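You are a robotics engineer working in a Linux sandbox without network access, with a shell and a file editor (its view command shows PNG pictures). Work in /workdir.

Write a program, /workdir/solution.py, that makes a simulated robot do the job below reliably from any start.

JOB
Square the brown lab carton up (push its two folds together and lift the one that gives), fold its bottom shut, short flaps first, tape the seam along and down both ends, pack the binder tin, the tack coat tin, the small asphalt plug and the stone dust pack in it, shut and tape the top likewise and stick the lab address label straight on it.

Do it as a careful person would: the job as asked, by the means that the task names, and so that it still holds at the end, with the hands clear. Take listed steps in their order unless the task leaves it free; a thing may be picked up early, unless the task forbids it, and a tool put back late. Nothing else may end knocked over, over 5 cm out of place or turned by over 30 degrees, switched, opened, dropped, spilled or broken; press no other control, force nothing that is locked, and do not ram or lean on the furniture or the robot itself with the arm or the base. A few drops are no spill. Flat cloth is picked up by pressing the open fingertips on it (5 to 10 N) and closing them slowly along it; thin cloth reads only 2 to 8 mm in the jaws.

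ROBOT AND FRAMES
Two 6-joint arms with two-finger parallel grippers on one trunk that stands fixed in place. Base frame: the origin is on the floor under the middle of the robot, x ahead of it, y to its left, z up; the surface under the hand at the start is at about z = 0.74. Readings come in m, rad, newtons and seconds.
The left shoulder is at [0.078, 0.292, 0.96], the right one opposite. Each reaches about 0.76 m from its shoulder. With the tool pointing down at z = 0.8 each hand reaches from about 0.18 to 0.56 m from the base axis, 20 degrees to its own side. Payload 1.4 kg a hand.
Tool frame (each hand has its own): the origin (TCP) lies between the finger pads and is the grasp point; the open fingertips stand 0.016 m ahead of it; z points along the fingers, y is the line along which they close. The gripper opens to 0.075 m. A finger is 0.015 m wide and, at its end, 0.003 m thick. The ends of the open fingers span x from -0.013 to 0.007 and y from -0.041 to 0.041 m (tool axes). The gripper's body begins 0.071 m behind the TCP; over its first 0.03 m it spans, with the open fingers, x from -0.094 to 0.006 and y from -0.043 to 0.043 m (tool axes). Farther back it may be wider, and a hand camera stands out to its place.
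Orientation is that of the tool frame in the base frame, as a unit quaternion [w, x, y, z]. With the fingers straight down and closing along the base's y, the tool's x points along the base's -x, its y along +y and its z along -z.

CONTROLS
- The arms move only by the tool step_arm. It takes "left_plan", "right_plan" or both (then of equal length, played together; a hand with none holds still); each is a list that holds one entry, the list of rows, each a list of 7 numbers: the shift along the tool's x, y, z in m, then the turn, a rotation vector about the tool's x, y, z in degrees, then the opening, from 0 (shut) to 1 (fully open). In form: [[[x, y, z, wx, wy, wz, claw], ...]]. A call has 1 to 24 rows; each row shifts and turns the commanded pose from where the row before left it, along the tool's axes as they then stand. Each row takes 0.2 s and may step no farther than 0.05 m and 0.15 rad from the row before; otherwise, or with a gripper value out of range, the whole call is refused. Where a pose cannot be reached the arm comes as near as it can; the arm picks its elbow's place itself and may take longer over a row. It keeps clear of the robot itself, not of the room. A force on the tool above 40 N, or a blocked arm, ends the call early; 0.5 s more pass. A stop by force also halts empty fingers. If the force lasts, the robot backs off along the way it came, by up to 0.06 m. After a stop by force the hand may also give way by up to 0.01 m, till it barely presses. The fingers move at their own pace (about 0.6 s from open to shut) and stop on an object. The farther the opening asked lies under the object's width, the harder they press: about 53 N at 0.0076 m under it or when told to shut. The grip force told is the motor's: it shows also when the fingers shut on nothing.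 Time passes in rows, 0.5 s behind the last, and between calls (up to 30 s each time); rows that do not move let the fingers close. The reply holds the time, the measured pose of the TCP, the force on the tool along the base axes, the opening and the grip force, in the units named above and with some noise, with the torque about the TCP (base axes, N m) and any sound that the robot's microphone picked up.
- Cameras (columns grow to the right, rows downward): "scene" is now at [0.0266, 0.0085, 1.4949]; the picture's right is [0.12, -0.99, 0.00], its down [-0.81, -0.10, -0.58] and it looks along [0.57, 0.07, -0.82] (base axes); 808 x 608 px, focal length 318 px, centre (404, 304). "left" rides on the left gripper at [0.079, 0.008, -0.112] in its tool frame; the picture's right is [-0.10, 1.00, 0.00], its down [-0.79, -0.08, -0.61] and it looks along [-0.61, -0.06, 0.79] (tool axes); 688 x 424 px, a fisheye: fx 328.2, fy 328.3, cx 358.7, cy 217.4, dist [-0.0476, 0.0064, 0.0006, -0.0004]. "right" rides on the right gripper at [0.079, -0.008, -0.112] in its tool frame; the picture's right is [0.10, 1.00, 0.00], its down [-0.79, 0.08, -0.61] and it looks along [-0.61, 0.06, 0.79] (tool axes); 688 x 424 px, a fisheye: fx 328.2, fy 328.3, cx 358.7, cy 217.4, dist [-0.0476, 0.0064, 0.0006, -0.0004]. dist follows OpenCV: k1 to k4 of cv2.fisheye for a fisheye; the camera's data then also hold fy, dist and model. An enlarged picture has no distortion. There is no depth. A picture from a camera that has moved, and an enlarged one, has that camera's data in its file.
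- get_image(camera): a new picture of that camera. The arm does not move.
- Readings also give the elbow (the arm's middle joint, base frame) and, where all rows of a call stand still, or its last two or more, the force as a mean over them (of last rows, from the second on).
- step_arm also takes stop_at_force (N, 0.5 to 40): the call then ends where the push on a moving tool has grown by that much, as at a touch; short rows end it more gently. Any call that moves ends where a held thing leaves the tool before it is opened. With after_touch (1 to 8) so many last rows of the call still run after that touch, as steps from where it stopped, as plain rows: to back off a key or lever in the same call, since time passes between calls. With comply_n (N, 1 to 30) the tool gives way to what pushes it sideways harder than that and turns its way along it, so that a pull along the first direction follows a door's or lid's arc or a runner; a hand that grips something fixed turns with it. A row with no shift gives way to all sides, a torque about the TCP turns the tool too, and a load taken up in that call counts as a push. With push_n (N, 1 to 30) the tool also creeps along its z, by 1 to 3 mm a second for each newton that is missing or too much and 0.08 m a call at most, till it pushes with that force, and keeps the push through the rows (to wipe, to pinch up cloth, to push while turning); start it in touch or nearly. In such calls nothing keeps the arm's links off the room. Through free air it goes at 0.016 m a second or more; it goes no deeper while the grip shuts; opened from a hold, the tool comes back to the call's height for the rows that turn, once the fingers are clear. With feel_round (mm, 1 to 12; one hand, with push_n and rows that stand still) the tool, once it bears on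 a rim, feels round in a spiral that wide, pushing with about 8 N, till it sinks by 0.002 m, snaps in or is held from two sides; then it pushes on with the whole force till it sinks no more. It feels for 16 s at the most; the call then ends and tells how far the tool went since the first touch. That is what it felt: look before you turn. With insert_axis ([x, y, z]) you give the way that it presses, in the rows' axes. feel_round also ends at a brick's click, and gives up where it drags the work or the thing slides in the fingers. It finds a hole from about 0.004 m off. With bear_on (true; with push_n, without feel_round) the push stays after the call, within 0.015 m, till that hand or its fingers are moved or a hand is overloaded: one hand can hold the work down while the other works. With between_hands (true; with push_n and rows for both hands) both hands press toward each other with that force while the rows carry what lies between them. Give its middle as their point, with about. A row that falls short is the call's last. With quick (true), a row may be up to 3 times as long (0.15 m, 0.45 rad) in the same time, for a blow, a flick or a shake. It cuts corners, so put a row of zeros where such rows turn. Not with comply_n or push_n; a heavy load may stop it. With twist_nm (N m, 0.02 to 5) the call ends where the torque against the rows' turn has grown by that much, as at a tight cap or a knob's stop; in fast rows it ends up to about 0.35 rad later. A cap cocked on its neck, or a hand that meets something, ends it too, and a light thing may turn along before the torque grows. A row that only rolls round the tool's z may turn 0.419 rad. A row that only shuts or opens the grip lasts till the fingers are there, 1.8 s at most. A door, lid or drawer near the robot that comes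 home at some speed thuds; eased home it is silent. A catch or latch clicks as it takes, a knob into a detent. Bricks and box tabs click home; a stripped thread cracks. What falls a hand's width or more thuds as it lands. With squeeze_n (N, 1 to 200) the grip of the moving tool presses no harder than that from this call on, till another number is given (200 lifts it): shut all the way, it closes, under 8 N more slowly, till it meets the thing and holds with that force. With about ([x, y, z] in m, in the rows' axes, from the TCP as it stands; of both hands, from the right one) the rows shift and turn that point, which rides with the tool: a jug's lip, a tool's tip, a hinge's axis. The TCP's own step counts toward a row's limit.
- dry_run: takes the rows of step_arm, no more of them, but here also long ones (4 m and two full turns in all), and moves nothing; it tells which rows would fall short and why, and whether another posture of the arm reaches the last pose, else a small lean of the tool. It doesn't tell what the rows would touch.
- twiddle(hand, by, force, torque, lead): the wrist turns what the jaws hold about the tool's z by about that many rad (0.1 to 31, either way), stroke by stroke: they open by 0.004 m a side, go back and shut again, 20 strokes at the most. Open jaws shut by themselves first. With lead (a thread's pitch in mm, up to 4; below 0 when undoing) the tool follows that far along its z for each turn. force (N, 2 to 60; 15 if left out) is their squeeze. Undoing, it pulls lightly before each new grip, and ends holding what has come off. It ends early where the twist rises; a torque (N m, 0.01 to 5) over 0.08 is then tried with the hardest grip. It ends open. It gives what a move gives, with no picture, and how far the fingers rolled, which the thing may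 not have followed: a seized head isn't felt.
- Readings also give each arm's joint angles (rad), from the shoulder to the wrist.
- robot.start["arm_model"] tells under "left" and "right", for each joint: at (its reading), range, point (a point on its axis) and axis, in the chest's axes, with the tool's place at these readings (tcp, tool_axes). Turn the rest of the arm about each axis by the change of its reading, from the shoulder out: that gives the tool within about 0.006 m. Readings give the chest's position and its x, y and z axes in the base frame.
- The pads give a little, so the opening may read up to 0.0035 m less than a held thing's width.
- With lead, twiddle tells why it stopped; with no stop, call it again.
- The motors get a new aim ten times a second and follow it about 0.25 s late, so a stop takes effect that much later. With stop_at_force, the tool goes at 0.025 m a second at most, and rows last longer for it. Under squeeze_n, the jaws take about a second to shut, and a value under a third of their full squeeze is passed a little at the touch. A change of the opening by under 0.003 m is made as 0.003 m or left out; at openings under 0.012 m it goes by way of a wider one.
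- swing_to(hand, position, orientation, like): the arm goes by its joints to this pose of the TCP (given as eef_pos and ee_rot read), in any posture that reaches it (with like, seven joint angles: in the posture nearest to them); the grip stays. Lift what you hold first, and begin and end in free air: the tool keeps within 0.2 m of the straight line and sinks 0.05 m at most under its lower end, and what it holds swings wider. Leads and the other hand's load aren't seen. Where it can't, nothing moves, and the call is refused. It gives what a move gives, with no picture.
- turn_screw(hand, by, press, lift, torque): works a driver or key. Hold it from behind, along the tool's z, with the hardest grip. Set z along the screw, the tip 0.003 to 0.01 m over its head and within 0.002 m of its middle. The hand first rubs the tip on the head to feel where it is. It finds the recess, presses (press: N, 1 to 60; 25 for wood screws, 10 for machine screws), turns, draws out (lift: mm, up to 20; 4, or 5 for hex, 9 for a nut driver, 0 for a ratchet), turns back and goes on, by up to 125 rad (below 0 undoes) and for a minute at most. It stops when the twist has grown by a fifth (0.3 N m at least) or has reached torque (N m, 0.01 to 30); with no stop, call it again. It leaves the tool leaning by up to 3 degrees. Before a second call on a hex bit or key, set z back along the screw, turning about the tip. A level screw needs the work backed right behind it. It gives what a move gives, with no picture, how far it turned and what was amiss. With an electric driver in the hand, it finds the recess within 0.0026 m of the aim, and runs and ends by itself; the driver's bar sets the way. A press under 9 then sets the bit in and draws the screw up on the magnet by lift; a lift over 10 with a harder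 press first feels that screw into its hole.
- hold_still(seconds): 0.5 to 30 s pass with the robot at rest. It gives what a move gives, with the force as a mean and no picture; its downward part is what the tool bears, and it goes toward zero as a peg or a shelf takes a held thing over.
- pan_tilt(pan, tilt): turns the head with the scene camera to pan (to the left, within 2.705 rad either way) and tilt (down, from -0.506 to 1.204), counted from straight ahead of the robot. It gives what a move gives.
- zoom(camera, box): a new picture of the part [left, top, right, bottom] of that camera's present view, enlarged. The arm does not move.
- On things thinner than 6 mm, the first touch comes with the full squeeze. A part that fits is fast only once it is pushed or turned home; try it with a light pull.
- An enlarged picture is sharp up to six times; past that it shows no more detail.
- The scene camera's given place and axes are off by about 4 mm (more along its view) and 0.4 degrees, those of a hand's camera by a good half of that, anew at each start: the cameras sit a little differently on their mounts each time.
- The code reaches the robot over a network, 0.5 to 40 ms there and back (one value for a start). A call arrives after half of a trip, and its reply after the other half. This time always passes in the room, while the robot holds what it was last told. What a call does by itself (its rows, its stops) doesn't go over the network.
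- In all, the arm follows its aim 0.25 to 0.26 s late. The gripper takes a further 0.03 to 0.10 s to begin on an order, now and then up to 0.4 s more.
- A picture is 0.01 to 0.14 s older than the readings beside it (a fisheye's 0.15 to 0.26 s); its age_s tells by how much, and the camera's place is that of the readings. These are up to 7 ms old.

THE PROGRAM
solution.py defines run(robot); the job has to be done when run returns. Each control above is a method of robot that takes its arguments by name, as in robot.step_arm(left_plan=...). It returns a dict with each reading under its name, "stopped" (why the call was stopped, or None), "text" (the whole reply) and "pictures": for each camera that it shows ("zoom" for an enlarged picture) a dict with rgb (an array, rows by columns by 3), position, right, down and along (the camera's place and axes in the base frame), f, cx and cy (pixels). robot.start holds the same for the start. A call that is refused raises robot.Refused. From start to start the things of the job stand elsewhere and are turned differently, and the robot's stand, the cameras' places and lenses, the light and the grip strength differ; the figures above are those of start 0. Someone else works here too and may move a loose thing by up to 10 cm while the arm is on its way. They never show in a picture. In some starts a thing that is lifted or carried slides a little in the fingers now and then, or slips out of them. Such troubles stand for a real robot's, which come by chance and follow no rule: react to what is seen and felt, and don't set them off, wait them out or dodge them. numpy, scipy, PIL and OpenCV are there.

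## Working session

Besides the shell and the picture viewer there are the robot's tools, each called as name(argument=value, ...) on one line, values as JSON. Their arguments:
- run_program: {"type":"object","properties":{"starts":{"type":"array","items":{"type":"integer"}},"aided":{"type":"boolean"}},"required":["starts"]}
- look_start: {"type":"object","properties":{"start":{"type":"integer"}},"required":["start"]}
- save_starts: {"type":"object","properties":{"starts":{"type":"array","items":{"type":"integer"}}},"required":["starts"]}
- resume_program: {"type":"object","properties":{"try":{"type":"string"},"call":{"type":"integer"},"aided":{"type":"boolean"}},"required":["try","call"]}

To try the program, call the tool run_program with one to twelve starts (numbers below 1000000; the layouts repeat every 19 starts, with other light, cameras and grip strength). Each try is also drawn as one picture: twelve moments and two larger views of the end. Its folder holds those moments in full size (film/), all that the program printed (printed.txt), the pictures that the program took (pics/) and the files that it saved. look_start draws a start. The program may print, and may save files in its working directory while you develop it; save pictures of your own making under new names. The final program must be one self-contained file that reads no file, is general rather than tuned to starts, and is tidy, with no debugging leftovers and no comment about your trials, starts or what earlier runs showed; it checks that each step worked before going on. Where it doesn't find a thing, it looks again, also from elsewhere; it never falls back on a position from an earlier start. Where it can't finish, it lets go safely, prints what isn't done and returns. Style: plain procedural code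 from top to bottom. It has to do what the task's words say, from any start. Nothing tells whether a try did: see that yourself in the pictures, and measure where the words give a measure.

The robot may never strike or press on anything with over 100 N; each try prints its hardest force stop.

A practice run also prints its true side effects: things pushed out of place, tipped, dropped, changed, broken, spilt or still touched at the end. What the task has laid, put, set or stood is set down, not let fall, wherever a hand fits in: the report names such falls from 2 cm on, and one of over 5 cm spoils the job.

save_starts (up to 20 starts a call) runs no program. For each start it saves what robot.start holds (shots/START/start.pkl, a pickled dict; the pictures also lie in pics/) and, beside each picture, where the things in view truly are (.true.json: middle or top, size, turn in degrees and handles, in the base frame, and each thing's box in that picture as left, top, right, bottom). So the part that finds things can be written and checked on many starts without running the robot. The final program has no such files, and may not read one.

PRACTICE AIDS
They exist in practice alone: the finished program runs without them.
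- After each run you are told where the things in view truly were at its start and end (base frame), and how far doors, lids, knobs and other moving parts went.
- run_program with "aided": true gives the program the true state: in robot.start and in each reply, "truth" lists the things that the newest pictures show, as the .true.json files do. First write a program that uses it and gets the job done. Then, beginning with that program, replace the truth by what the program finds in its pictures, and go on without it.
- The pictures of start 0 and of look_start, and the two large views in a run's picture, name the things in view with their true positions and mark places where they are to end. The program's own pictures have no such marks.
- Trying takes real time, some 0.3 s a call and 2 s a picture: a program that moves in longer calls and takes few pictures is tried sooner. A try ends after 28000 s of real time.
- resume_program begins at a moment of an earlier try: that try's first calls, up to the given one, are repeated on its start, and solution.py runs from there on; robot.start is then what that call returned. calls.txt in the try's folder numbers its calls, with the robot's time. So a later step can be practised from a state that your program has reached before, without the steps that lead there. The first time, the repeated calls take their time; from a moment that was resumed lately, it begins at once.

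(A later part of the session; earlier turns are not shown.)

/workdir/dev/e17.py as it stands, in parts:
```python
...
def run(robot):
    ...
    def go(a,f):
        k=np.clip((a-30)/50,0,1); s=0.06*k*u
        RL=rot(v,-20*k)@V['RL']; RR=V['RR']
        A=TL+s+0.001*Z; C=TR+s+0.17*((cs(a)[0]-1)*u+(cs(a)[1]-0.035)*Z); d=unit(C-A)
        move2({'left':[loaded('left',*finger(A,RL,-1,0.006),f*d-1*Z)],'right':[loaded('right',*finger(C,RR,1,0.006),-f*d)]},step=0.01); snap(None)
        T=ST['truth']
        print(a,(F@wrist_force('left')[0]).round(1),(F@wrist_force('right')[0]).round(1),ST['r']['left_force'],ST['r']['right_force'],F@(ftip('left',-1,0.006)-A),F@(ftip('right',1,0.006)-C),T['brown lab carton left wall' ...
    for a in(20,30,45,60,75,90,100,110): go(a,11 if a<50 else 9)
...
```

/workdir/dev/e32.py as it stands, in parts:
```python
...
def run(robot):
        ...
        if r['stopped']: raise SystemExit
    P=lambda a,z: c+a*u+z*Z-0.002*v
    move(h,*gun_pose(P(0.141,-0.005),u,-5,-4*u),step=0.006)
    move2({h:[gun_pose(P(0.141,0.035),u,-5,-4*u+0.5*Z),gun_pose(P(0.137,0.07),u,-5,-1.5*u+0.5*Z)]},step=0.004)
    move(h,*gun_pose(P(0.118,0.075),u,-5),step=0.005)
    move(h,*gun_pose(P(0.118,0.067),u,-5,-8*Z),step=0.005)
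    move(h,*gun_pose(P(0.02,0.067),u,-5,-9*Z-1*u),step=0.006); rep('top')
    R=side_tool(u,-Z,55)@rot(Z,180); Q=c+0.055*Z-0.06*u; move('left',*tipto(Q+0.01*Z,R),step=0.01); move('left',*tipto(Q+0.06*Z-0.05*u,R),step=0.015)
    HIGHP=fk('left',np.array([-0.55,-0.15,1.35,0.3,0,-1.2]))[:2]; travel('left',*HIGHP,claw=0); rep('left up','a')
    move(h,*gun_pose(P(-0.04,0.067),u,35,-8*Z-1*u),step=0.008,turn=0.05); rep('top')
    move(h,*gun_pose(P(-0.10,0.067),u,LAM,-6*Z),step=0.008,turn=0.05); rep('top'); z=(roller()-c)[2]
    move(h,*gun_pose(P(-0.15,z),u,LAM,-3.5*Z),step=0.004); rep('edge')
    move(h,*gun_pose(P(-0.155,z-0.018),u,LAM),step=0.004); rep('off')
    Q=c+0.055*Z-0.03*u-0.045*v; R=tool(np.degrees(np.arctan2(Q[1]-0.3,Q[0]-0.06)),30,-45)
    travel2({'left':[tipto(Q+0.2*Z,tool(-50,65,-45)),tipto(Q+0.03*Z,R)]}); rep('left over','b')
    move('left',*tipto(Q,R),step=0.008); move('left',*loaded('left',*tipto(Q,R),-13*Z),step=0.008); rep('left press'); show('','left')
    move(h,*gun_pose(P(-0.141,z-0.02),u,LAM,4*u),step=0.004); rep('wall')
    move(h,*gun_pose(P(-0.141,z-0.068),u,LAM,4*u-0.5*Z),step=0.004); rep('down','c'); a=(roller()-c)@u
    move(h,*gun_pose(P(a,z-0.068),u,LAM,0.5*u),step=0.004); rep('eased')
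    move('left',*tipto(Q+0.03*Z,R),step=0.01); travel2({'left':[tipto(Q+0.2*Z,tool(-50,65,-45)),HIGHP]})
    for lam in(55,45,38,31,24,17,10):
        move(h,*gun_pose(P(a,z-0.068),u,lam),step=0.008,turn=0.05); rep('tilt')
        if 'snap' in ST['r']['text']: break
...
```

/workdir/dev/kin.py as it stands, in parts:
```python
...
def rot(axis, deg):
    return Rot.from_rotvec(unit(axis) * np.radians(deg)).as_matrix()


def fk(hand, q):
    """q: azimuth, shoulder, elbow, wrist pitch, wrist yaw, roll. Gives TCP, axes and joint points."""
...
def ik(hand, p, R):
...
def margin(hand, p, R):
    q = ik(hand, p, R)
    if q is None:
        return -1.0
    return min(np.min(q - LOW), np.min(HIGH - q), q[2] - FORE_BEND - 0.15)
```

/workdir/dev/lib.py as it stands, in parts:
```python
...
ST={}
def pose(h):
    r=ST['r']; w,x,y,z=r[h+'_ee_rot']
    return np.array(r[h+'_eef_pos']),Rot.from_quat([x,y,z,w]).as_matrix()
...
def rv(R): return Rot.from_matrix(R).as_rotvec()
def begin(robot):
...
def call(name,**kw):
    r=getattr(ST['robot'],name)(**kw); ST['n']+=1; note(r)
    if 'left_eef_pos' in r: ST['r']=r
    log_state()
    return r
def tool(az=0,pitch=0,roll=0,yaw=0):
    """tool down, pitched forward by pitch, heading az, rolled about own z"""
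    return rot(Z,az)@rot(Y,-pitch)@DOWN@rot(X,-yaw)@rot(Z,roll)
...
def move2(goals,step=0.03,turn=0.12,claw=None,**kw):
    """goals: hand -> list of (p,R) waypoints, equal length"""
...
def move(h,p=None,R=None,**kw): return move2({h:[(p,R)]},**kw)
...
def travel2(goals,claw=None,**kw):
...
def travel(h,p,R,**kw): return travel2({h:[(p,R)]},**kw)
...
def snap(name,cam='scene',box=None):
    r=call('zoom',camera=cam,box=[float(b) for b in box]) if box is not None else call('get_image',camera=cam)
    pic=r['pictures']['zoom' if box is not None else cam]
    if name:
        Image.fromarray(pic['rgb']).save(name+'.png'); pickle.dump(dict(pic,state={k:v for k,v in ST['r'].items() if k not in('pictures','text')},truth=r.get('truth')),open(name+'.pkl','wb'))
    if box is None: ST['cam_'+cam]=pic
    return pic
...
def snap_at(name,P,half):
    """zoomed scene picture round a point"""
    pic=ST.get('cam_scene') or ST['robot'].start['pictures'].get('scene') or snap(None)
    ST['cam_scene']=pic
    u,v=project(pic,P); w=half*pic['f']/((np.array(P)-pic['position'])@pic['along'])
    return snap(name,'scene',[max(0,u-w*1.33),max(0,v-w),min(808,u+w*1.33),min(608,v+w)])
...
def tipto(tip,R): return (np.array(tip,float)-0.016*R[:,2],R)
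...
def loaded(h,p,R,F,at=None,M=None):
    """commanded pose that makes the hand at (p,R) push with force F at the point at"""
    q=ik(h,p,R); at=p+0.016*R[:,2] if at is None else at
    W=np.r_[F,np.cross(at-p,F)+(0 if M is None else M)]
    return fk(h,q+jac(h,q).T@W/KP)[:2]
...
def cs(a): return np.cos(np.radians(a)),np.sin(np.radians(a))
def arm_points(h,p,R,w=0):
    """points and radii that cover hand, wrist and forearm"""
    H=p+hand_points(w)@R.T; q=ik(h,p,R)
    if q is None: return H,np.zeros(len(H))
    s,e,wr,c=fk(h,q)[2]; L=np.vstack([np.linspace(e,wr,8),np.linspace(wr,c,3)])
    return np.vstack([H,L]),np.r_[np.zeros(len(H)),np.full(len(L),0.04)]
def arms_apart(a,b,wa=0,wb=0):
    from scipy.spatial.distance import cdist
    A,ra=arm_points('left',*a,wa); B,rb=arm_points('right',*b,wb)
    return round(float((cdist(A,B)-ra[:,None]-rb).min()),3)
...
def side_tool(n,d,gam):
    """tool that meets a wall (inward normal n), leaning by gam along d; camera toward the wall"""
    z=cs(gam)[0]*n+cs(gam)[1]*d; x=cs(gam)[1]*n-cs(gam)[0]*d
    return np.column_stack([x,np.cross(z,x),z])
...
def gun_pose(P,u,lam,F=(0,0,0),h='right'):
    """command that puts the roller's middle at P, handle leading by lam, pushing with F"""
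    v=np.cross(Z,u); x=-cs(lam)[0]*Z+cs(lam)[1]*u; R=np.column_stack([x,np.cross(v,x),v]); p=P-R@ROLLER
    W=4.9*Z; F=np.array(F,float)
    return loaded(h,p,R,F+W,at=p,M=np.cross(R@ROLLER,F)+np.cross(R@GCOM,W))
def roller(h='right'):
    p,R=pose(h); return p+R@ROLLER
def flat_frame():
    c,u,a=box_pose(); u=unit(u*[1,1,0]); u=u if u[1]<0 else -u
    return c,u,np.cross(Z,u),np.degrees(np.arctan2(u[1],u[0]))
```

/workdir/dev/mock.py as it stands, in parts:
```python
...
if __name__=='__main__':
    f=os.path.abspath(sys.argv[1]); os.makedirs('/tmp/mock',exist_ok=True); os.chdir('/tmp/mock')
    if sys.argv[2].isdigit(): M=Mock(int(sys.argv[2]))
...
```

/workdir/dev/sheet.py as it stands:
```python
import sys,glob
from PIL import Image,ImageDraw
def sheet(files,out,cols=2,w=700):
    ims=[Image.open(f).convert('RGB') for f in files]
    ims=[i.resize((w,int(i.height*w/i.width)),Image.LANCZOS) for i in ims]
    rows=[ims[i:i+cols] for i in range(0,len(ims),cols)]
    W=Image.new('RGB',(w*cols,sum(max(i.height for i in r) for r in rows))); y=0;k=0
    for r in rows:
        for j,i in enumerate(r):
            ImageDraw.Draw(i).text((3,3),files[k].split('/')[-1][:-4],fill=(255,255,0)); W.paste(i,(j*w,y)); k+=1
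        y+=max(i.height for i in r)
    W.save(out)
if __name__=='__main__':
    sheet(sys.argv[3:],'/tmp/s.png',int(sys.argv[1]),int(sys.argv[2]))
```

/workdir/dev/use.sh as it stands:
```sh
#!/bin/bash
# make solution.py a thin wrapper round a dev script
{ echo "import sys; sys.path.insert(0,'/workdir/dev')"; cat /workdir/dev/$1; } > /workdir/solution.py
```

View /workdir/start0/pics/000_scene.png

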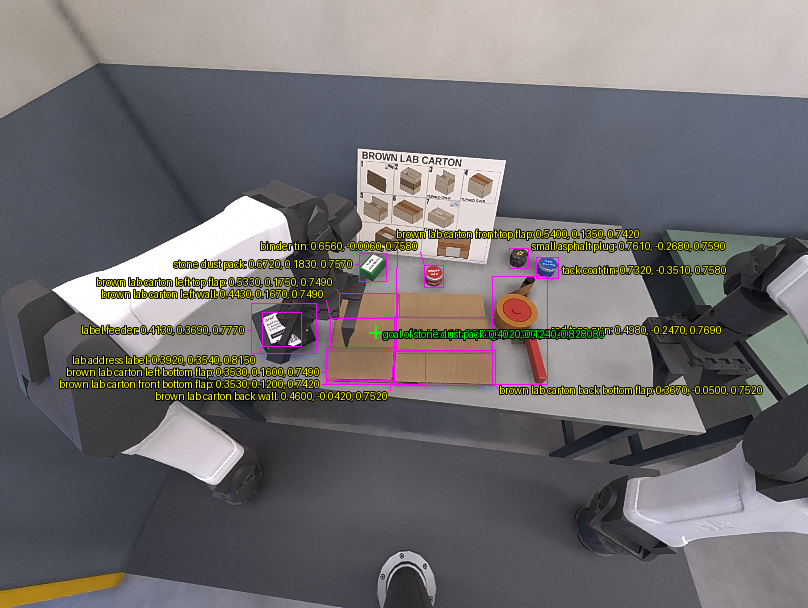

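```bash
cd /workdir; cat > dev/t1.py <<'E'
from lib import *
import pickle
c=np.array([0.403,-0.137,0.876]); u=np.array([0,-1.,0]); v=np.cross(Z,u)
def cam_pts(p,R): return p+np.array([[0.085,0,-0.12]])@R.T
for LAM in (85,68):
  G=[gun_pose(c-0.141*u+z*Z,u,LAM,4*u) for z in(0.045,0.0)]
  best=[]
  for du in(-0.06,-0.03,0,0.03):
   for dv in(-0.06,-0.045,-0.02,0,0.03,0.05):
    for pit in(10,20,30,40):
     for roll in(-45,0,45,70,100):
      for yw in(-20,0,20):
        Q=c+0.055*Z+du*u+dv*v; R=tool(np.degrees(np.arctan2(Q[1]-0.3,Q[0]-0.06)),pit,roll,yw)
        L=loaded('left',*tipto(Q,R),-13*Z) if ik('left',*tipto(Q,R)) is not None else None
        if L is None or margin('left',*L)<0.05 or margin('left',*tipto(Q+0.03*Z,R))<0.05: continue
        g=min(arms_apart(tipto(Q,R),x,0,0.02) for x in G)
        from scipy.spatial.distance import cdist
        cp=cam_pts(*tipto(Q,R)); B,rb=arm_points('right',*G[0],0.02); gc=(cdist(cp,B)-rb).min()-0.05
        best.append((round(min(g,gc),3),g,round(gc,3),du,dv,pit,roll,yw))
  best.sort(reverse=True); print(LAM); [print(b) for b in best[:12]]
  print([b for b in best if b[3]==-0.03 and b[7]==0][:5])
E
cd dev; time python3 t1.py; cat search_far.py; sed -n 1,45p search_tape.py
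```

```text
85
(0.09, 0.09, np.float64(0.113), -0.06, 0.05, 30, 100, -20)
(0.09, 0.09, np.float64(0.106), -0.06, 0.03, 30, 100, -20)
(0.089, 0.089, np.float64(0.114), -0.06, 0, 20, 100, -20)
(0.085, 0.085, np.float64(0.098), -0.06, 0, 30, 100, -20)
(0.082, 0.082, np.float64(0.122), -0.06, 0.03, 20, 100, -20)
(0.081, 0.081, np.float64(0.136), -0.03, 0.03, 30, 100, -20)
(0.081, 0.081, np.float64(0.095), -0.03, 0, 30, 70, -20)
(0.081, 0.081, np.float64(0.094), -0.03, -0.02, 30, 70, -20)
(0.081, 0.081, np.float64(0.083), -0.03, 0.05, 40, -45, 0)
(0.08, 0.08, np.float64(0.143), -0.03, 0.05, 30, 100, -20)
(0.08, 0.08, np.float64(0.13), -0.03, 0, 30, 100, -20)
(0.08, 0.08, np.float64(0.11), -0.06, -0.02, 20, 100, -20)
[(0.081, 0.081, np.float64(0.083), -0.03, 0.05, 40, -45, 0), (0.068, 0.068, np.float64(0.071), -0.03, 0.03, 30, -45, 0), (0.067, 0.067, np.float64(0.076), -0.03, 0.05, 40, 45, 0), (np.float64(0.065), 0.082, np.float64(0.065), -0.03, 0.03, 40, -45, 0), (0.063, 0.063, np.float64(0.087), -0.03, 0, 30, 70, 0)]
68
(0.042, 0.042, np.float64(0.083), -0.06, -0.02, 20, 100, -20)
(0.041, 0.041, np.float64(0.05), -0.06, 0.05, 40, -45, 0)
(0.041, 0.041, np.float64(0.045), -0.06, 0, 30, 70, -20)
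(0.041, 0.041, np.float64(0.044), -0.06, -0.02, 30, 70, -20)
(0.041, 0.041, np.float64(0.043), -0.06, 0.05, 40, 45, -20)
(0.041, 0.041, np.float64(0.043), -0.06, 0, 30, -45, 0)
(0.04, 0.04, np.float64(0.093), -0.06, 0.05, 30, 100, -20)
(0.04, 0.04, np.float64(0.081), -0.06, -0.045, 20, 100, -20)
(np.float64(0.04), 0.04, np.float64(0.04), -0.06, 0.03, 40, 45, -20)
(0.039, 0.039, np.float64(0.088), -0.06, 0, 20, 100, -20)
(0.039, 0.039, np.float64(0.084), -0.06, 0.03, 30, 100, -20)
(0.039, 0.039, np.float64(0.053), -0.06, 0.03, 30, 70, -20)
[(0.033, 0.033, np.float64(0.068), -0.03, 0.03, 40, -45, 0), (0.033, 0.033, np.float64(0.043), -0.03, -0.02, 30, -45, 0), (0.032, 0.032, np.float64(0.061), -0.03, 0, 40, -45, 0), (0.03, 0.03, np.float64(0.074), -0.03, 0.05, 40, -45, 0), (0.03, 0.03, np.float64(0.048), -0.03, -0.02, 40, -45, 0)]
from search_tape import *
from scipy.optimize import differential_evolution as de
def score(x,cx,top,out=False):
    cy,th,lam,a,b,pitch,yaw,roll=x; u=np.array([*cs(th-90),0]); v=np.cross(Z,u); C=np.array([cx,cy,top])
    P=lambda a,z:C+a*u+z*Z
    W=[gp(P(-0.141,0),u,lam),gp(P(-0.141,-0.055),u,lam)]; W0=[gp(P(0.17,-0.055),u,-5),gp(P(0.03,0.012),u,0),gp(P(-0.141,-0.055),u,25)]
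    m=min(margin('right',*w) for w in W+W0)
    Q=C+a*u+b*v; az=np.degrees(np.arctan2(Q[1]-0.3,Q[0]-0.06)); l=tipto(Q,tool(az,pitch,roll,yaw)); ml=margin('left',*l)
    if min(m,ml)<0: return 1-min(m,ml)
    bg=min(body_gap('right',*w,0.02) for w in W+W0)
    G=np.vstack([w[0]+GP@w[1].T for w in W]); bg=min(bg,np.maximum(G[:,0]-0.145,G[:,2]-0.86).min(),np.hypot(G[:,0],G[:,1]).min()-0.06)
    L=full('left',*l); g=min(gap(L,full('right',*w,0.02)) for w in W)
    H=l[0]+hand_points()@l[1].T; far=np.linalg.norm(H-Q,axis=1)>0.06; low=(H[far,2]-top).min()
    if out: return np.round([m,ml,bg,g,low],3)
    return -min(m*0.4,ml*0.4,bg+0.03,g,low+0.03)
if __name__=='__main__':
  for top in(0.931,0.85):
    for cx in(0.32,0.36,0.42):
      for thr in((-15,10),(10,70)):
        r=de(score,[(-0.32,0.1),thr,(48,100),(-0.11,0.11),(-0.07,0.07),(-20,50),(-50,50),(-110,110)],args=(cx,top),popsize=8,maxiter=45,seed=1,polish=False,tol=0)
        print(top,cx,round(-r.fun,3),'cy,th,lam,a,b,pitch,yaw,roll',r.x.round(2),'m,ml,body,gap,low',score(r.x,cx,top,True),flush=True)
from lib import *
from scipy.spatial.distance import cdist
from lib import _box
a=np.linspace(0,2*np.pi,16,endpoint=False)
GP=np.vstack([_box((-0.153,-0.03),(-0.029,-0.007),(-0.018,0.018),0.02)]+[np.c_[x+r*np.cos(a),y+r*np.sin(a),z+0*a] for x,y,r in((0.036,0.009,0.054),(0.142,-0.05,0.012),(0.09,-0.035,0.02)) for z in(-0.029,0.029)])
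GP=(GP-GRIP)@GT.T
def gp(P,u,lam):
    v=np.cross(Z,u); x=-cs(lam)[0]*Z+cs(lam)[1]*u; R=np.column_stack([x,np.cross(v,x),v]); return P-R@ROLLER,R
def full(h,p,R,w=0):
    A,r=arm_points(h,p,R,w); A=A[::3] if False else A; q=ik(h,p,R); s,e=fk(h,q)[2][:2]
    A=np.vstack([A[:-11:4],A[-11:],np.linspace(s,e,6)]); r=np.r_[r[:-11:4],r[-11:],np.full(6,0.045)]
    if h=='right': A=np.vstack([A,p+GP@R.T]); r=np.r_[r,np.zeros(len(GP))]
    return A,r
def gap(a,b): return (cdist(a[0],b[0])-a[1][:,None]-b[1]).min()
def path(c,u,top):
    P=lambda a,z:np.array([*c,top])+a*u+z*Z
    return [(P(0.17,-0.055),-5),(P(0.141,0),-5),(P(0.03,0.012),-5),(P(-0.05,0.012),20),(P(-0.129,0.012),50),(P(-0.141,-0.055),55),(P(-0.141,-0.055),25),(P(-0.17,-0.03),25)]
def rate(c,th,top,left=True):
    u=np.array([*cs(th-90),0]); v=np.cross(Z,u); W=[gp(P,u,l) for P,l in path(c,u,top)]
    m=min(margin('right',*w) for w in W)
    if m<0.05: return (m,)
    b=min(body_gap('right',*w,0.02) for w in W)
    G=np.vstack([w[0]+GP@w[1].T for w in W]); b=min(b,np.maximum(G[:,0]-0.145,G[:,2]-0.86).min(),np.hypot(G[:,0],G[:,1]).min()-0.06)
    if b<0 or not left: return m,b
    F=[full('right',*w,0.02) for w in W]; C=np.array([*c,top]); best=(-1,)
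    for a in(0.09,0.04,-0.02):
        P=C+a*u+0.06*v; az=np.degrees(np.arctan2(P[1]-0.3,P[0]-0.06))
        for pitch in(15,30):
            for yaw in(-30,0,30):
                for roll in(-90,0,90):
                    w=tipto(P,tool(az,pitch,roll,yaw))
                    if margin('left',*w)<0.1 or body_gap('left',*w)<0: continue
                    L=full('left',*w); g=min(gap(L,f) for f in F[2:])
                    if g>best[0]: best=(g,a,pitch,yaw,roll)
    w=tipto(C-0.09*u,side_tool(u,-Z,60)@rot(Z,180)); ms=margin('left',*w)
    return m,b,best,ms,(min(gap(full('left',*w,0.075),f) for f in F[:3]) if ms>0 else -1)
if __name__=='__main__':
  for top in(0.931,0.85):
    for cx in(0.32,0.38,0.45):
        print('top',top,'cx',cx)
        for th in(0,20,35,50,65,80):
            s='%3d '%th
            for cy in(-0.3,-0.22,-0.15,-0.08,0.0):
                r=rate((cx,cy),th,top); s+=('| %5.2f'%r[0]+(' %5.2f'%r[1] if len(r)>1 else '')+(' h%5.2f s%5.2f'%(r[2][0],r[4]) if len(r)>2 else '')).ljust(28)
            print(s)
real	0m15.582s
user	0m12.017s
sys	0m3.713s
```

```bash
cd /workdir; sed -i 's/\[-0.55,-0.15,1.35,0.3,0,-1.2\]/[-0.55,-0.15,1.35,0.3,-0.2,1.5]/; s/Q=c+0.055\*Z-0.03\*u-0.045\*v; R=tool(np.degrees(np.arctan2(Q\[1\]-0.3,Q\[0\]-0.06)),30,-45)/Q=c+0.055*Z-0.04*u+0.03*v; R=tool(np.degrees(np.arctan2(Q[1]-0.3,Q[0]-0.06)),30,95,-20)/; s/tool(-50,65,-45)/tool(-45,60,95,-20)/g' dev/e32.py; grep -n "HIGHP=\|Q=c" dev/e32.py | cut -c1-200; python3 dev/mock.py dev/e32.py 056_start9 462.2 | grep -E "MOCK|Error|Trace|!!"; dev/use.sh e32.py
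```

```text
16:    R=side_tool(u,-Z,55)@rot(Z,180); Q=c+0.055*Z-0.06*u; move('left',*tipto(Q+0.01*Z,R),step=0.01); move('left',*tipto(Q+0.06*Z-0.05*u,R),step=0.015)
17:    HIGHP=fk('left',np.array([-0.55,-0.15,1.35,0.3,-0.2,1.5]))[:2]; travel('left',*HIGHP,claw=0); rep('left up','a')
22:    Q=c+0.055*Z-0.04*u+0.03*v; R=tool(np.degrees(np.arctan2(Q[1]-0.3,Q[0]-0.06)),30,95,-20)
   MOCK call 35 both near 0.026
```

resume_program(try="056_start9", call=311, aided=true)

```text
start 9: the program ran to its end; ended at 548 s after 38 calls; force stops 0; side effects: lc gun is still touched; picture: runs/062_start9/film.png
truly, at the start (base frame, m): binder tin middle [0.692, 0.063, 0.758], turned -178.0 degrees; brown lab carton inside top [0.415, 0.135, 0.828], turned -90.0 degrees; tack coat tin middle [0.658, -0.103, 0.758], turned 163.0 degrees; small asphalt plug middle [0.718, -0.337, 0.759], turned -10.0 degrees; stone dust pack middle [0.635, 0.306, 0.757], turned -151.0 degrees; lab address label middle [0.455, 0.38, 0.815], turned -90.0 degrees; brown lab carton back bottom flap middle [0.366, -0.035, 0.752], turned to 0.0 degrees (shut 90.0, open 0.0); brown lab carton back wall middle [0.46, -0.035, 0.752], turned to 178.0 degrees (shut 90.0, open 0.0); brown lab carton left bottom flap middle [0.37, 0.175, 0.749], turned to 0.0 degrees (shut 90.0, open 0.0); brown lab carton front bottom flap middle [0.366, 0.135, 0.742], turned to 0.0 degrees (shut 90.0, open 0.0); brown lab carton left wall middle [0.46, 0.175, 0.749], turned to 2.0 degrees (shut 90.0, open 0.0); label feeder middle [0.481, 0.38, 0.777], turned -90.0 degrees; brown lab carton back top flap middle [0.554, -0.035, 0.752], turned to 0.0 degrees (shut 90.0, open 0.0); red tape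 gun middle [0.466, -0.271, 0.769], turned 10.0 degrees; brown lab carton left top flap middle [0.55, 0.175, 0.749], turned to 0.0 degrees (shut 90.0, open 0.0); brown lab carton front top flap middle [0.554, 0.135, 0.742], turned to 0.0 degrees (shut 90.0, open 0.0)
truly, at the end (base frame, m): brown lab carton middle [0.321, -0.17, 0.876], turned -87.0 degrees; binder tin middle [0.692, 0.063, 0.758], turned -178.0 degrees; brown lab carton inside top [0.408, -0.166, 0.921], turned -87.0 degrees; tack coat tin middle [0.658, -0.103, 0.758], turned 163.0 degrees; small asphalt plug middle [0.718, -0.337, 0.759], turned -10.0 degrees; stone dust pack middle [0.635, 0.306, 0.757], turned -151.0 degrees; lab address label middle [0.455, 0.38, 0.815], turned -90.0 degrees; red tape gun middle [0.413, -0.355, 1.128], turned -107.0 degrees; brown lab carton left wall middle [0.402, -0.042, 0.876], turned to 88.3 degrees (shut 90.0, open 0.0); brown lab carton left bottom flap middle [0.403, -0.084, 0.914], turned to 102.2 degrees (shut 90.0, open 0.0); brown lab carton left top flap middle [0.402, -0.042, 0.787], turned to -0.0 degrees (shut 90.0, open 0.0); brown lab carton right bottom flap middle [0.413, -0.253, 0.912], turned to 105.1 degrees (shut 90.0, open 0.0); brown lab carton back bottom flap middle [0.451, -0.169, 0.927], turned to 90.6 degrees (shut 90.0, open 0.0); brown lab carton right wall middle [0.414, -0.295, 0.876], turned to 88.3 degrees (shut 90.0, open 0.0); brown lab carton front bottom flap middle [0.364, -0.168, 0.927], turned to 90.3 degrees (shut 90.0, open 0.0); label feeder middle [0.481, 0.38, 0.777], turned -90.0 degrees
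truly, parts that move: brown lab carton back bottom flap turns from 90 (shut) to 0 (open) degrees: 0 at the start, 0 to 90.7 on the way, 90.6 at the end; brown lab carton back wall turns from 90 (shut) to 0 (open) degrees: 178 at the start, 91.7 to 178 on the way, 91.7 at the end; brown lab carton left bottom flap turns from 90 (shut) to 0 (open) degrees: 0 at the start, 0 to 102.5 on the way, 102.2 at the end; brown lab carton front bottom flap turns from 90 (shut) to 0 (open) degrees: 0 at the start, 0 to 90.3 on the way, 90.3 at the end; brown lab carton left wall turns from 90 (shut) to 0 (open) degrees: 2 at the start, 2 to 88.3 on the way, 88.3 at the end; brown lab carton back top flap turns from 90 (shut) to 0 (open) degrees: 0 at the start, 0 to 0 on the way, 0 at the end; brown lab carton left top flap turns from 90 (shut) to 0 (open) degrees: 0 at the start, 0 to 0 on the way, -0 at the end; brown lab carton front top flap turns from 90 (shut) to 0 (open) degrees: 0 at the start, -2.9 to 1 on the way, 1 at the end
5 top 478.9 roller [ 0.018 -0.     0.067] lam -6 er 0.17 box [ 0.004 -0.003  0.   ] -88.2  heard: rip, rip
9 left up 486.6 roller [ 0.017 -0.     0.067] lam -6 er 0.18 box [ 0.002 -0.003  0.   ] -88.2 
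11 top 493.2 roller [-0.052  0.     0.063] lam 32 er 0.02 box [-0.001 -0.003  0.   ] -88.2 
13 top 499.3 roller [-0.1   -0.001  0.064] lam 82 er 0.12 box [-0.001 -0.003  0.   ] -88.2  heard: rip
14 edge 502.5 roller [-0.159  0.001  0.041] lam 78 er 0.03 box [-0.002 -0.004  0.   ] -87.9 
15 off 503.4 roller [-0.158  0.001  0.052] lam 84 er 0.03 box [-0.002 -0.004  0.   ] -87.9 
17 left over 506.7 roller [-0.158  0.001  0.052] lam 84 er 0.03 box [-0.002 -0.006  0.   ] -88.0 
19 left press 511.5 roller [-0.158  0.001  0.052] lam 84 er 0.03 box [ 0.006 -0.013  0.   ] -88.4 
[19]  t=511.5 rt=71 | l p=[ 0.4259 -0.0822  0.9438] e=[ 34.6 -46.6  77.5] er=[-12.7 -12.3  -3.1] F=[-3.8, 3.6, 15.8] w=0.0 
20 wall 513.8 roller [-0.126 -0.012  0.051] lam 87 er 0.02 box [ 0.006 -0.013  0.   ] -88.4 
22 down 517.0 roller [-0.126 -0.012  0.004] lam 86 er 0.02 box [ 0.006 -0.013  0.   ] -88.4 
23 eased 518.2 roller [-0.126 -0.003 -0.003] lam 85 er 0.02 box [ 0.006 -0.013  0.   ] -88.4 
26 tilt 527.7 roller [-0.132 -0.    -0.003] lam 54 er 0.02 box [ 0.002 -0.012  0.   ] -88.2 
27 tilt 529.2 roller [-0.133 -0.    -0.003] lam 44 er 0.02 box [ 0.002 -0.012  0.   ] -88.2 
28 tilt 530.6 roller [-0.133 -0.    -0.003] lam 37 er 0.03 box [ 0.002 -0.012  0.   ] -88.2 
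29 tilt 532.0 roller [-0.136  0.    -0.002] lam 29 er 0.03 box [ 0.002 -0.014  0.   ] -87.7 
30 tilt 533.4 roller [-0.138  0.002  0.001] lam 22 er 0.04 box [ 0.002 -0.02   0.   ] -87.5 
31 tilt 534.7 roller [-0.142  0.003  0.003] lam 14 er 0.04 box [ 0.002 -0.026  0.   ] -87.5 
32 tilt 536.0 roller [-0.144  0.004  0.007] lam 7 er 0.04 box [ 0.003 -0.035  0.   ] -87.3 
35 back 544.5 roller [0.202 0.003 0.113] lam 10 er 0.16 box [ 0.003 -0.036  0.   ] -87.3  heard: snap
```

```bash
cd /workdir/runs/062_start9; python3 ../../dev/sheet.py 2 1400 b.png c.png z.png y.png
```

```text
(no output)
```

View /tmp/s.png

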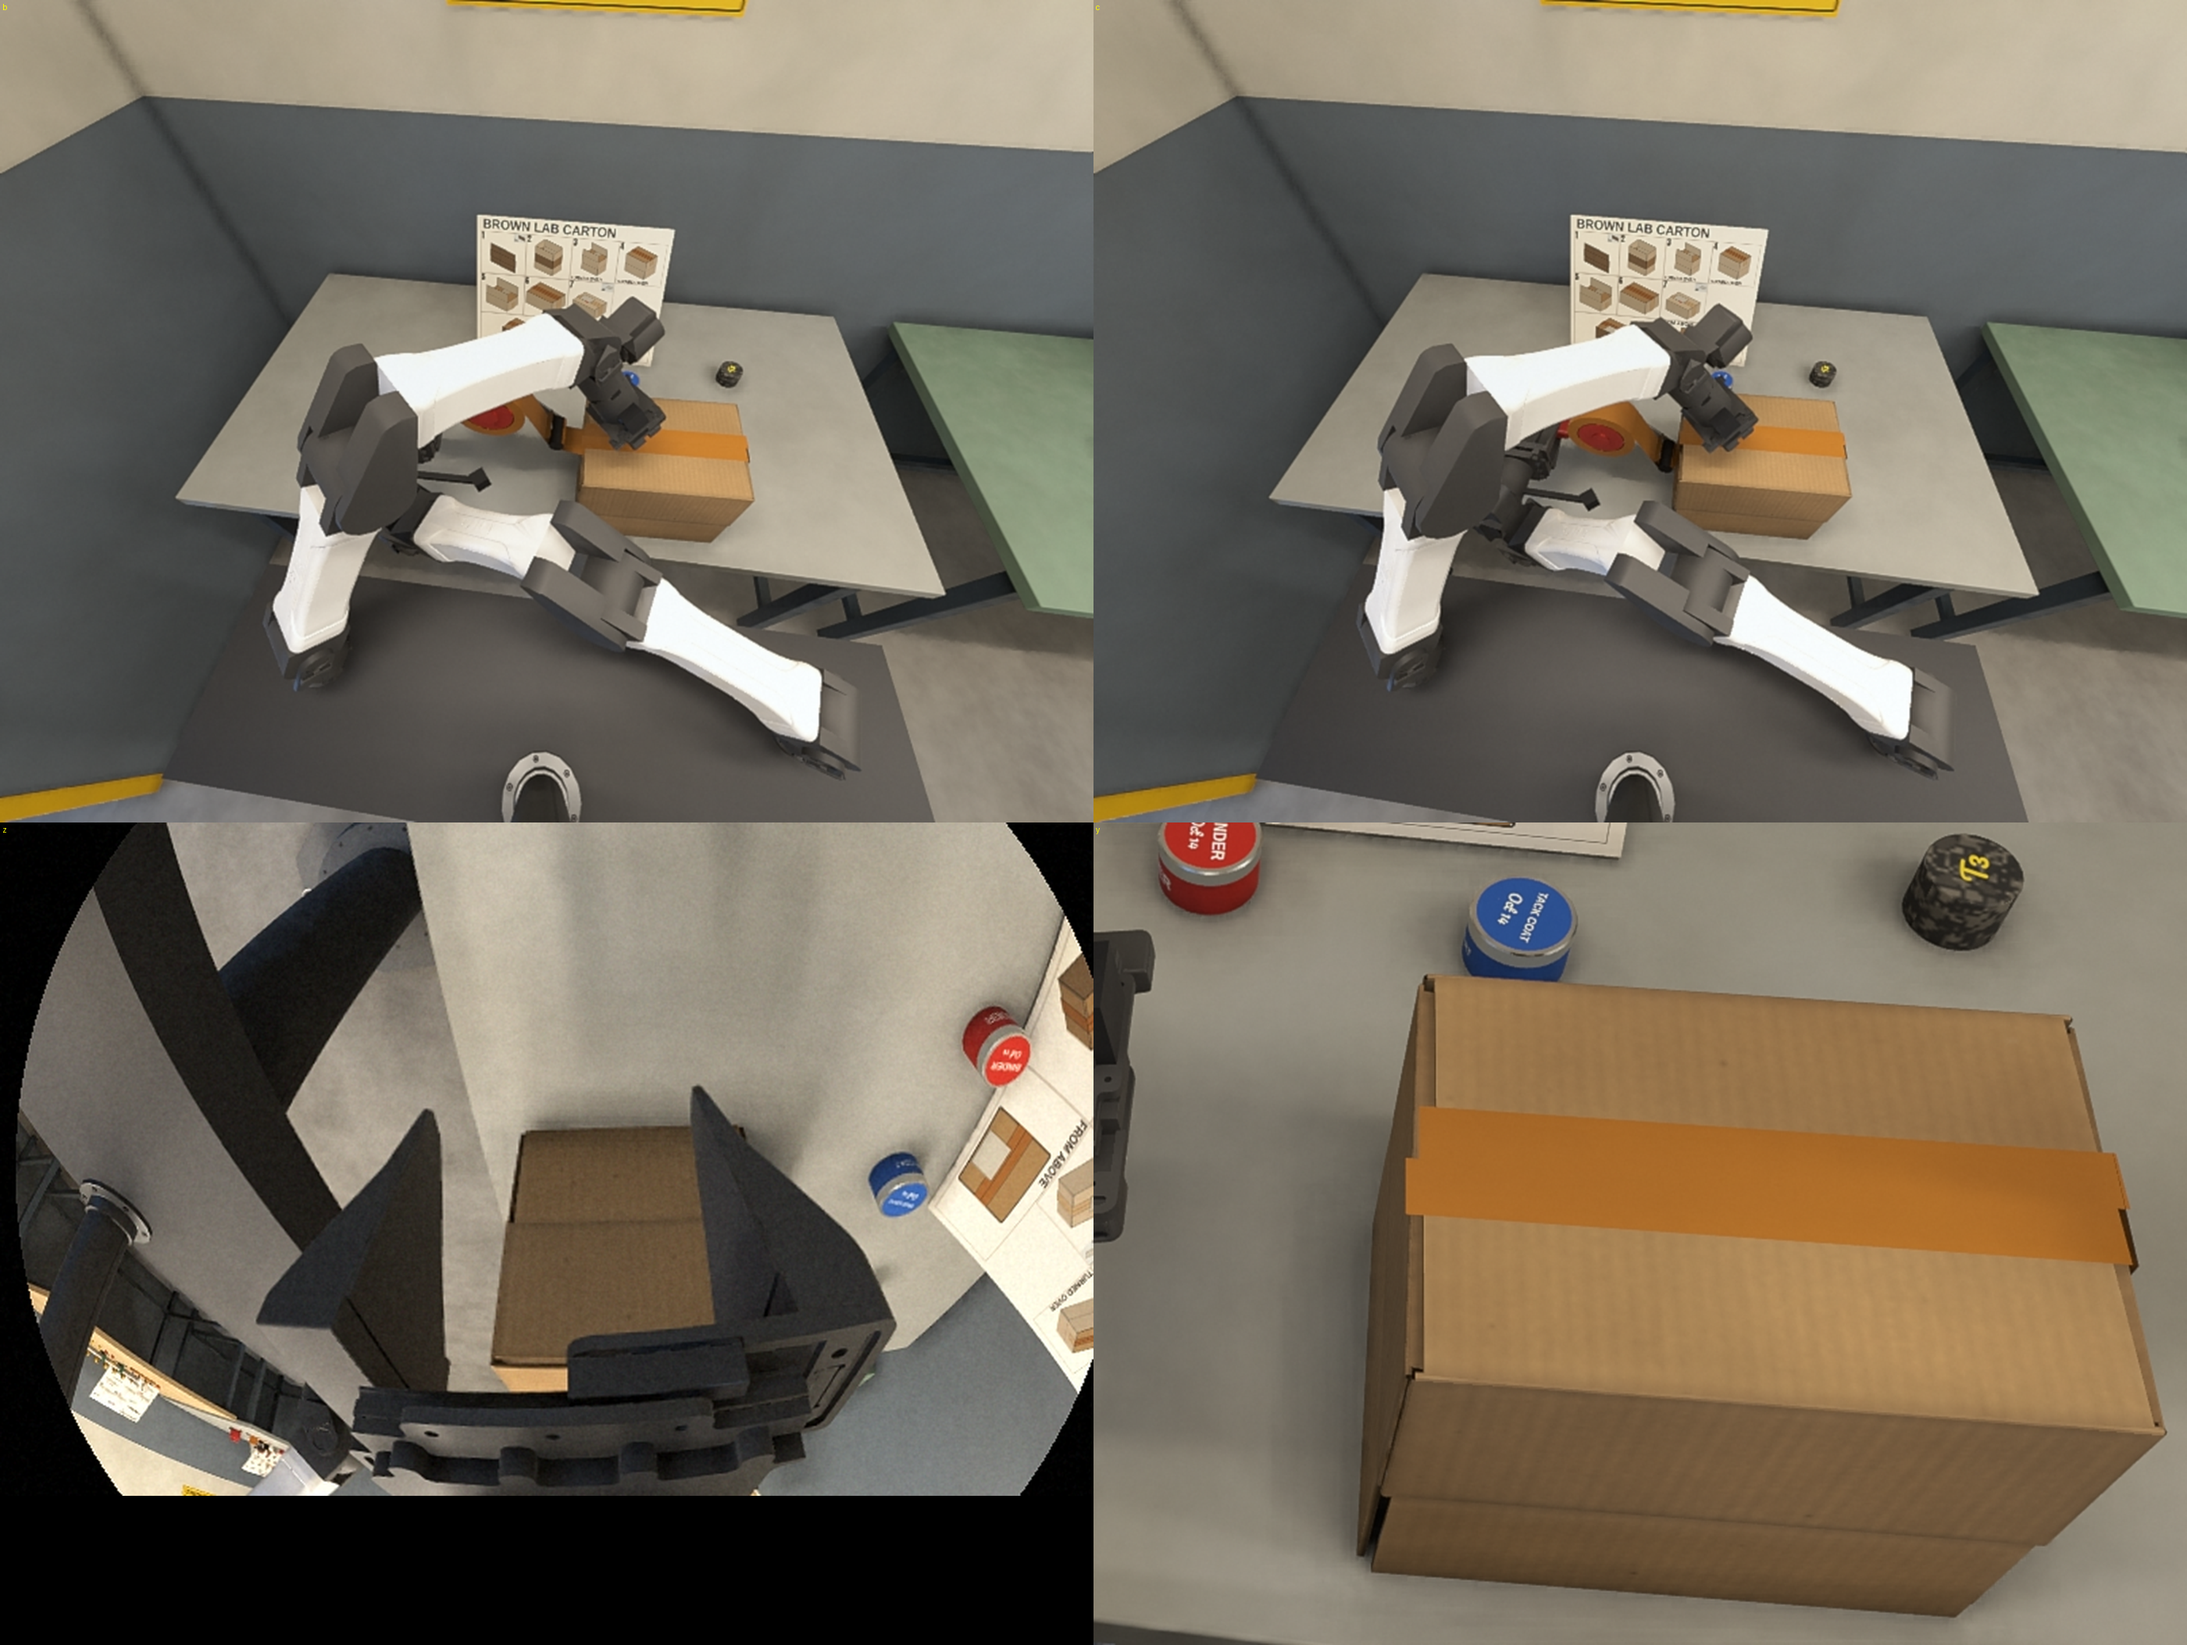

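```bash
cd /workdir
python3 - <<'E'
s=open('/workdir/dev/lib.py').read()
s=s.replace("""    if 'left_eef_pos' in r: ST['r']=r
""","""    if 'left_eef_pos' in r: ST['r']=r
    ST.setdefault('heard',[]).extend(l.split(':',1)[1].strip() for l in r['text'].split('\\n') if l.startswith('heard'))
""")
s+='''
def heard():
    h=ST.get('heard',[]); ST['heard']=[]; return ' '.join(h)
'''
open('/workdir/dev/lib.py','w').write(s)
E
cat > dev/e33.py <<'E'
from lib import *
def run(robot):
    begin(robot); T=ST['truth']; h='right'; V=ST['V']; c,u=V['c'],V['u']; v=np.cross(Z,u); LAM=85
    def rep(tag,pic=None):
        r=ST['r']
        if pic: snap_at(pic,c-0.13*u+0.03*Z,0.11)
        d=roller()-c; p,R=pose(h); pc,Rc=ST['cmd'][h]
        print(ST['n'],tag,r['time'],'roller',np.array([d@u,d@v,d@Z]).round(3),'lam',round(np.degrees(np.arctan2(R[:,0]@u,-R[2,0]))),'er',round(np.linalg.norm(rv(R@Rc.T)),2),'box',((flat_frame()[0]-c)@u).round(3),round(flat_frame()[3],1),r['right_force'],r['stopped'] or '',heard())
        if r['stopped']: raise SystemExit
    P=lambda a,z: c+a*u+z*Z-0.002*v
    move(h,*gun_pose(P(0.141,-0.005),u,-5,-4*u),step=0.006)
    move2({h:[gun_pose(P(0.141,0.035),u,-5,-4*u+0.5*Z),gun_pose(P(0.137,0.07),u,-5,-1.5*u+0.5*Z)]},step=0.004); rep('wall')
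    move(h,*gun_pose(P(0.118,0.075),u,-5),step=0.005)
    move(h,*gun_pose(P(0.118,0.067),u,-5,-8*Z),step=0.005)
    move(h,*gun_pose(P(0.02,0.067),u,-5,-9*Z-1*u),step=0.006); rep('top')
    R=side_tool(u,-Z,55)@rot(Z,180); Q=c+0.055*Z-0.06*u; move('left',*tipto(Q+0.01*Z,R),step=0.01); move('left',*tipto(Q+0.06*Z-0.05*u,R),step=0.015)
    HIGHP=fk('left',np.array([-0.55,-0.15,1.35,0.3,-0.2,1.5]))[:2]; travel('left',*HIGHP,claw=0)
    move(h,*gun_pose(P(-0.04,0.067),u,35,-8*Z-1*u),step=0.008,turn=0.05); rep('top')
    move(h,*gun_pose(P(-0.105,0.067),u,LAM,-6*Z),step=0.008,turn=0.05); rep('top'); z=(roller()-c)[2]
    Q=c+0.055*Z-0.02*u+0.04*v; R=tool(np.degrees(np.arctan2(Q[1]-0.3,Q[0]-0.06)),30,95,-20)
    travel2({'left':[tipto(Q+0.2*Z,tool(-45,60,95,-20)),tipto(Q+0.03*Z,R)]})
    move('left',*tipto(Q,R),step=0.008); move('left',*loaded('left',*tipto(Q,R),-17*Z-2*u),step=0.008); rep('left press','a')
    if os.getcwd()!='/tmp/mock': c=flat_frame()[0]
    for b in(0,22,45,68,90):
        n=cs(b)[0]*Z-cs(b)[1]*u
        move(h,*gun_pose(P(-0.129,z-0.012)+0.012*n,u,LAM,-7*n),step=0.004); rep(b)
    move(h,*gun_pose(P(-0.141,z-0.068),u,LAM,7*u-0.5*Z),step=0.004); rep('down','b')
    move(h,*gun_pose(P(-0.175,z-0.075),u,LAM),step=0.006); rep('away','c')
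    move('left',*tipto(Q+0.03*Z,R),step=0.01); travel2({'left':[tipto(Q+0.2*Z,tool(-45,60,95,-20)),HIGHP]})
    move(h,*gun_pose(P(-0.15,z-0.11),u,LAM),step=0.006); rep('low','d')
    for lam in(55,45,38,31,24,17,10,3):
        move(h,*gun_pose(P(-0.15,z-0.11),u,lam),step=0.008,turn=0.05); cut='snap' in ' '.join(ST.get('heard',[])); rep('tilt')
        if cut: break
    move(h,*gun_pose(P(-0.17,0.0),u,35),step=0.01); move(h,*gun_pose(P(-0.17,0.10),u,35),step=0.015); move(h,*gun_pose(P(0.2,0.11),u,10),step=0.03); rep('back')
    travel('left',[0.38,0.13,0.93],tool(0,0,90,-15),claw=1); snap('z','left')
E
python3 dev/mock.py dev/e33.py 056_start9 462.2 | grep -E "MOCK|Error|Trace|!!"; dev/use.sh e33.py; grep -h "heard" runs/062_start9/*.txt | head -3
```

```text
   MOCK call 40 both near 0.025
5 top 478.9 roller [ 0.018 -0.     0.067] lam -6 er 0.17 box [ 0.004 -0.003  0.   ] -88.2  heard: rip, rip
13 top 499.3 roller [-0.1   -0.001  0.064] lam 82 er 0.12 box [-0.001 -0.003  0.   ] -88.2  heard: rip
35 back 544.5 roller [0.202 0.003 0.113] lam 10 er 0.16 box [ 0.003 -0.036  0.   ] -87.3  heard: snap
```

resume_program(try="056_start9", call=311, aided=true)

```text
start 9: the program crashed; ended at 502 s after 13 calls; force stops 0; side effects: lc gun is still touched; picture: runs/063_start9/film.png
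truly, at the start (base frame, m): binder tin middle [0.692, 0.063, 0.758], turned -178.0 degrees; brown lab carton inside top [0.415, 0.135, 0.828], turned -90.0 degrees; tack coat tin middle [0.658, -0.103, 0.758], turned 163.0 degrees; small asphalt plug middle [0.718, -0.337, 0.759], turned -10.0 degrees; stone dust pack middle [0.635, 0.306, 0.757], turned -151.0 degrees; lab address label middle [0.455, 0.38, 0.815], turned -90.0 degrees; brown lab carton back bottom flap middle [0.366, -0.035, 0.752], turned to 0.0 degrees (shut 90.0, open 0.0); brown lab carton back wall middle [0.46, -0.035, 0.752], turned to 178.0 degrees (shut 90.0, open 0.0); brown lab carton left bottom flap middle [0.37, 0.175, 0.749], turned to 0.0 degrees (shut 90.0, open 0.0); brown lab carton front bottom flap middle [0.366, 0.135, 0.742], turned to 0.0 degrees (shut 90.0, open 0.0); brown lab carton left wall middle [0.46, 0.175, 0.749], turned to 2.0 degrees (shut 90.0, open 0.0); label feeder middle [0.481, 0.38, 0.777], turned -90.0 degrees; brown lab carton back top flap middle [0.554, -0.035, 0.752], turned to 0.0 degrees (shut 90.0, open 0.0); red tape gun middle [0.466, -0.271, 0.769], turned 10.0 degrees; brown lab carton left top flap middle [0.55, 0.175, 0.749], turned to 0.0 degrees (shut 90.0, open 0.0); brown lab carton front top flap middle [0.554, 0.135, 0.742], turned to 0.0 degrees (shut 90.0, open 0.0)
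truly, at the end (base frame, m): brown lab carton middle [0.317, -0.135, 0.876], turned -88.0 degrees; binder tin middle [0.692, 0.063, 0.758], turned -178.0 degrees; brown lab carton inside top [0.403, -0.132, 0.921], turned -88.0 degrees; tack coat tin middle [0.658, -0.103, 0.758], turned 163.0 degrees; small asphalt plug middle [0.718, -0.337, 0.759], turned -10.0 degrees; stone dust pack middle [0.635, 0.306, 0.757], turned -151.0 degrees; lab address label middle [0.455, 0.38, 0.815], turned -90.0 degrees; brown lab carton back bottom flap middle [0.447, -0.136, 0.927], turned to 90.7 degrees (shut 90.0, open 0.0); red tape gun middle [0.403, 0.118, 1.0], turned -90.0 degrees; brown lab carton left bottom flap middle [0.4, -0.05, 0.914], turned to 102.5 degrees (shut 90.0, open 0.0); brown lab carton front bottom flap middle [0.36, -0.133, 0.927], turned to 90.4 degrees (shut 90.0, open 0.0); brown lab carton back wall middle [0.49, -0.134, 0.876], turned to 91.8 degrees (shut 90.0, open 0.0); brown lab carton left wall middle [0.4, -0.008, 0.876], turned to 88.2 degrees (shut 90.0, open 0.0); brown lab carton right bottom flap middle [0.407, -0.22, 0.912], turned to 105.5 degrees (shut 90.0, open 0.0); brown lab carton right wall middle [0.408, -0.261, 0.876], turned to 88.2 degrees (shut 90.0, open 0.0); brown lab carton left top flap middle [0.4, -0.008, 0.787], turned to -0.0 degrees (shut 90.0, open 0.0)
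truly, parts that move: brown lab carton back bottom flap turns from 90 (shut) to 0 (open) degrees: 0 at the start, 0 to 90.7 on the way, 90.7 at the end; brown lab carton back wall turns from 90 (shut) to 0 (open) degrees: 178 at the start, 91.7 to 178 on the way, 91.8 at the end; brown lab carton left bottom flap turns from 90 (shut) to 0 (open) degrees: 0 at the start, 0 to 102.5 on the way, 102.5 at the end; brown lab carton front bottom flap turns from 90 (shut) to 0 (open) degrees: 0 at the start, 0 to 90.4 on the way, 90.4 at the end; brown lab carton left wall turns from 90 (shut) to 0 (open) degrees: 2 at the start, 2 to 88.3 on the way, 88.2 at the end; brown lab carton back top flap turns from 90 (shut) to 0 (open) degrees: 0 at the start, 0 to 0 on the way, 0 at the end; brown lab carton left top flap turns from 90 (shut) to 0 (open) degrees: 0 at the start, 0 to 0 on the way, -0 at the end; brown lab carton front top flap turns from 90 (shut) to 0 (open) degrees: 0 at the start, -2.9 to 0.3 on the way, 0.3 at the end
2 wall 469.5 roller [0.123 0.003 0.078] lam -7 er 0.15 box 0.002 -88.2 [4.3, 0.6, -3.9]  rip, rip
5 top 478.8 roller [ 0.018 -0.     0.067] lam -6 er 0.18 box 0.003 -88.2 [-1.2, -2.0, 3.3]  rip rip, rip
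10 top 492.8 roller [-0.052  0.001  0.063] lam 32 er 0.02 box 0.002 -88.2 [-0.9, -3.6, 1.5]  rip, rip, rip rip
12 top 499.0 roller [-0.106  0.     0.063] lam 82 er 0.11 box 0.002 -88.2 [-0.7, -2.7, 5.1]  rip rip
Traceback (most recent call last):
  File "solution.py", line 22, in run
    travel2({'left':[tipto(Q+0.2*Z,tool(-45,60,95,-20)),tipto(Q+0.03*Z,R)]})
    ~~~~~~~^^^^^^^^^^^^^^^^^^^^^^^^^^^^^^^^^^^^^^^^^^^^^^^^^^^^^^^^^^^^^^^^^
  File "/workdir/dev/lib.py", line 103, in travel2
    return play({h:P+[P[-1]]*(n-len(P)) for h,P in paths.items()})
  File "/workdir/dev/lib.py", line 63, in play
    raise RuntimeError([l for l in r['text'].split('\n') if 'out of reach' in l])
RuntimeError: ['left hand out of reach, approached as far as the arm can: row 13 (row 13: the arm would meet the other arm; short by 0.024 m and 0.087 rad)']
```

```bash
cd /workdir; python3 - <<'E'
s=open('/workdir/dev/e33.py').read()
s=s.replace("""    Q=c+0.055*Z-0.02*u+0.04*v;""","""    move(h,*gun_pose(P(-0.15,z),u,LAM,-3.5*Z),step=0.004); rep('edge')
    move(h,*gun_pose(P(-0.155,z-0.018),u,LAM),step=0.004); rep('off')
    Q=c+0.055*Z-0.04*u+0.03*v;""").replace("for b in(0,22,45,68,90):","for b in(90,):")
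open('/workdir/dev/e33.py','w').write(s)
E
python3 dev/mock.py dev/e33.py 056_start9 462.2 | grep -E "MOCK|Error|Trace|!!"; dev/use.sh e33.py
```

```text
   MOCK call 38 both near 0.025
```

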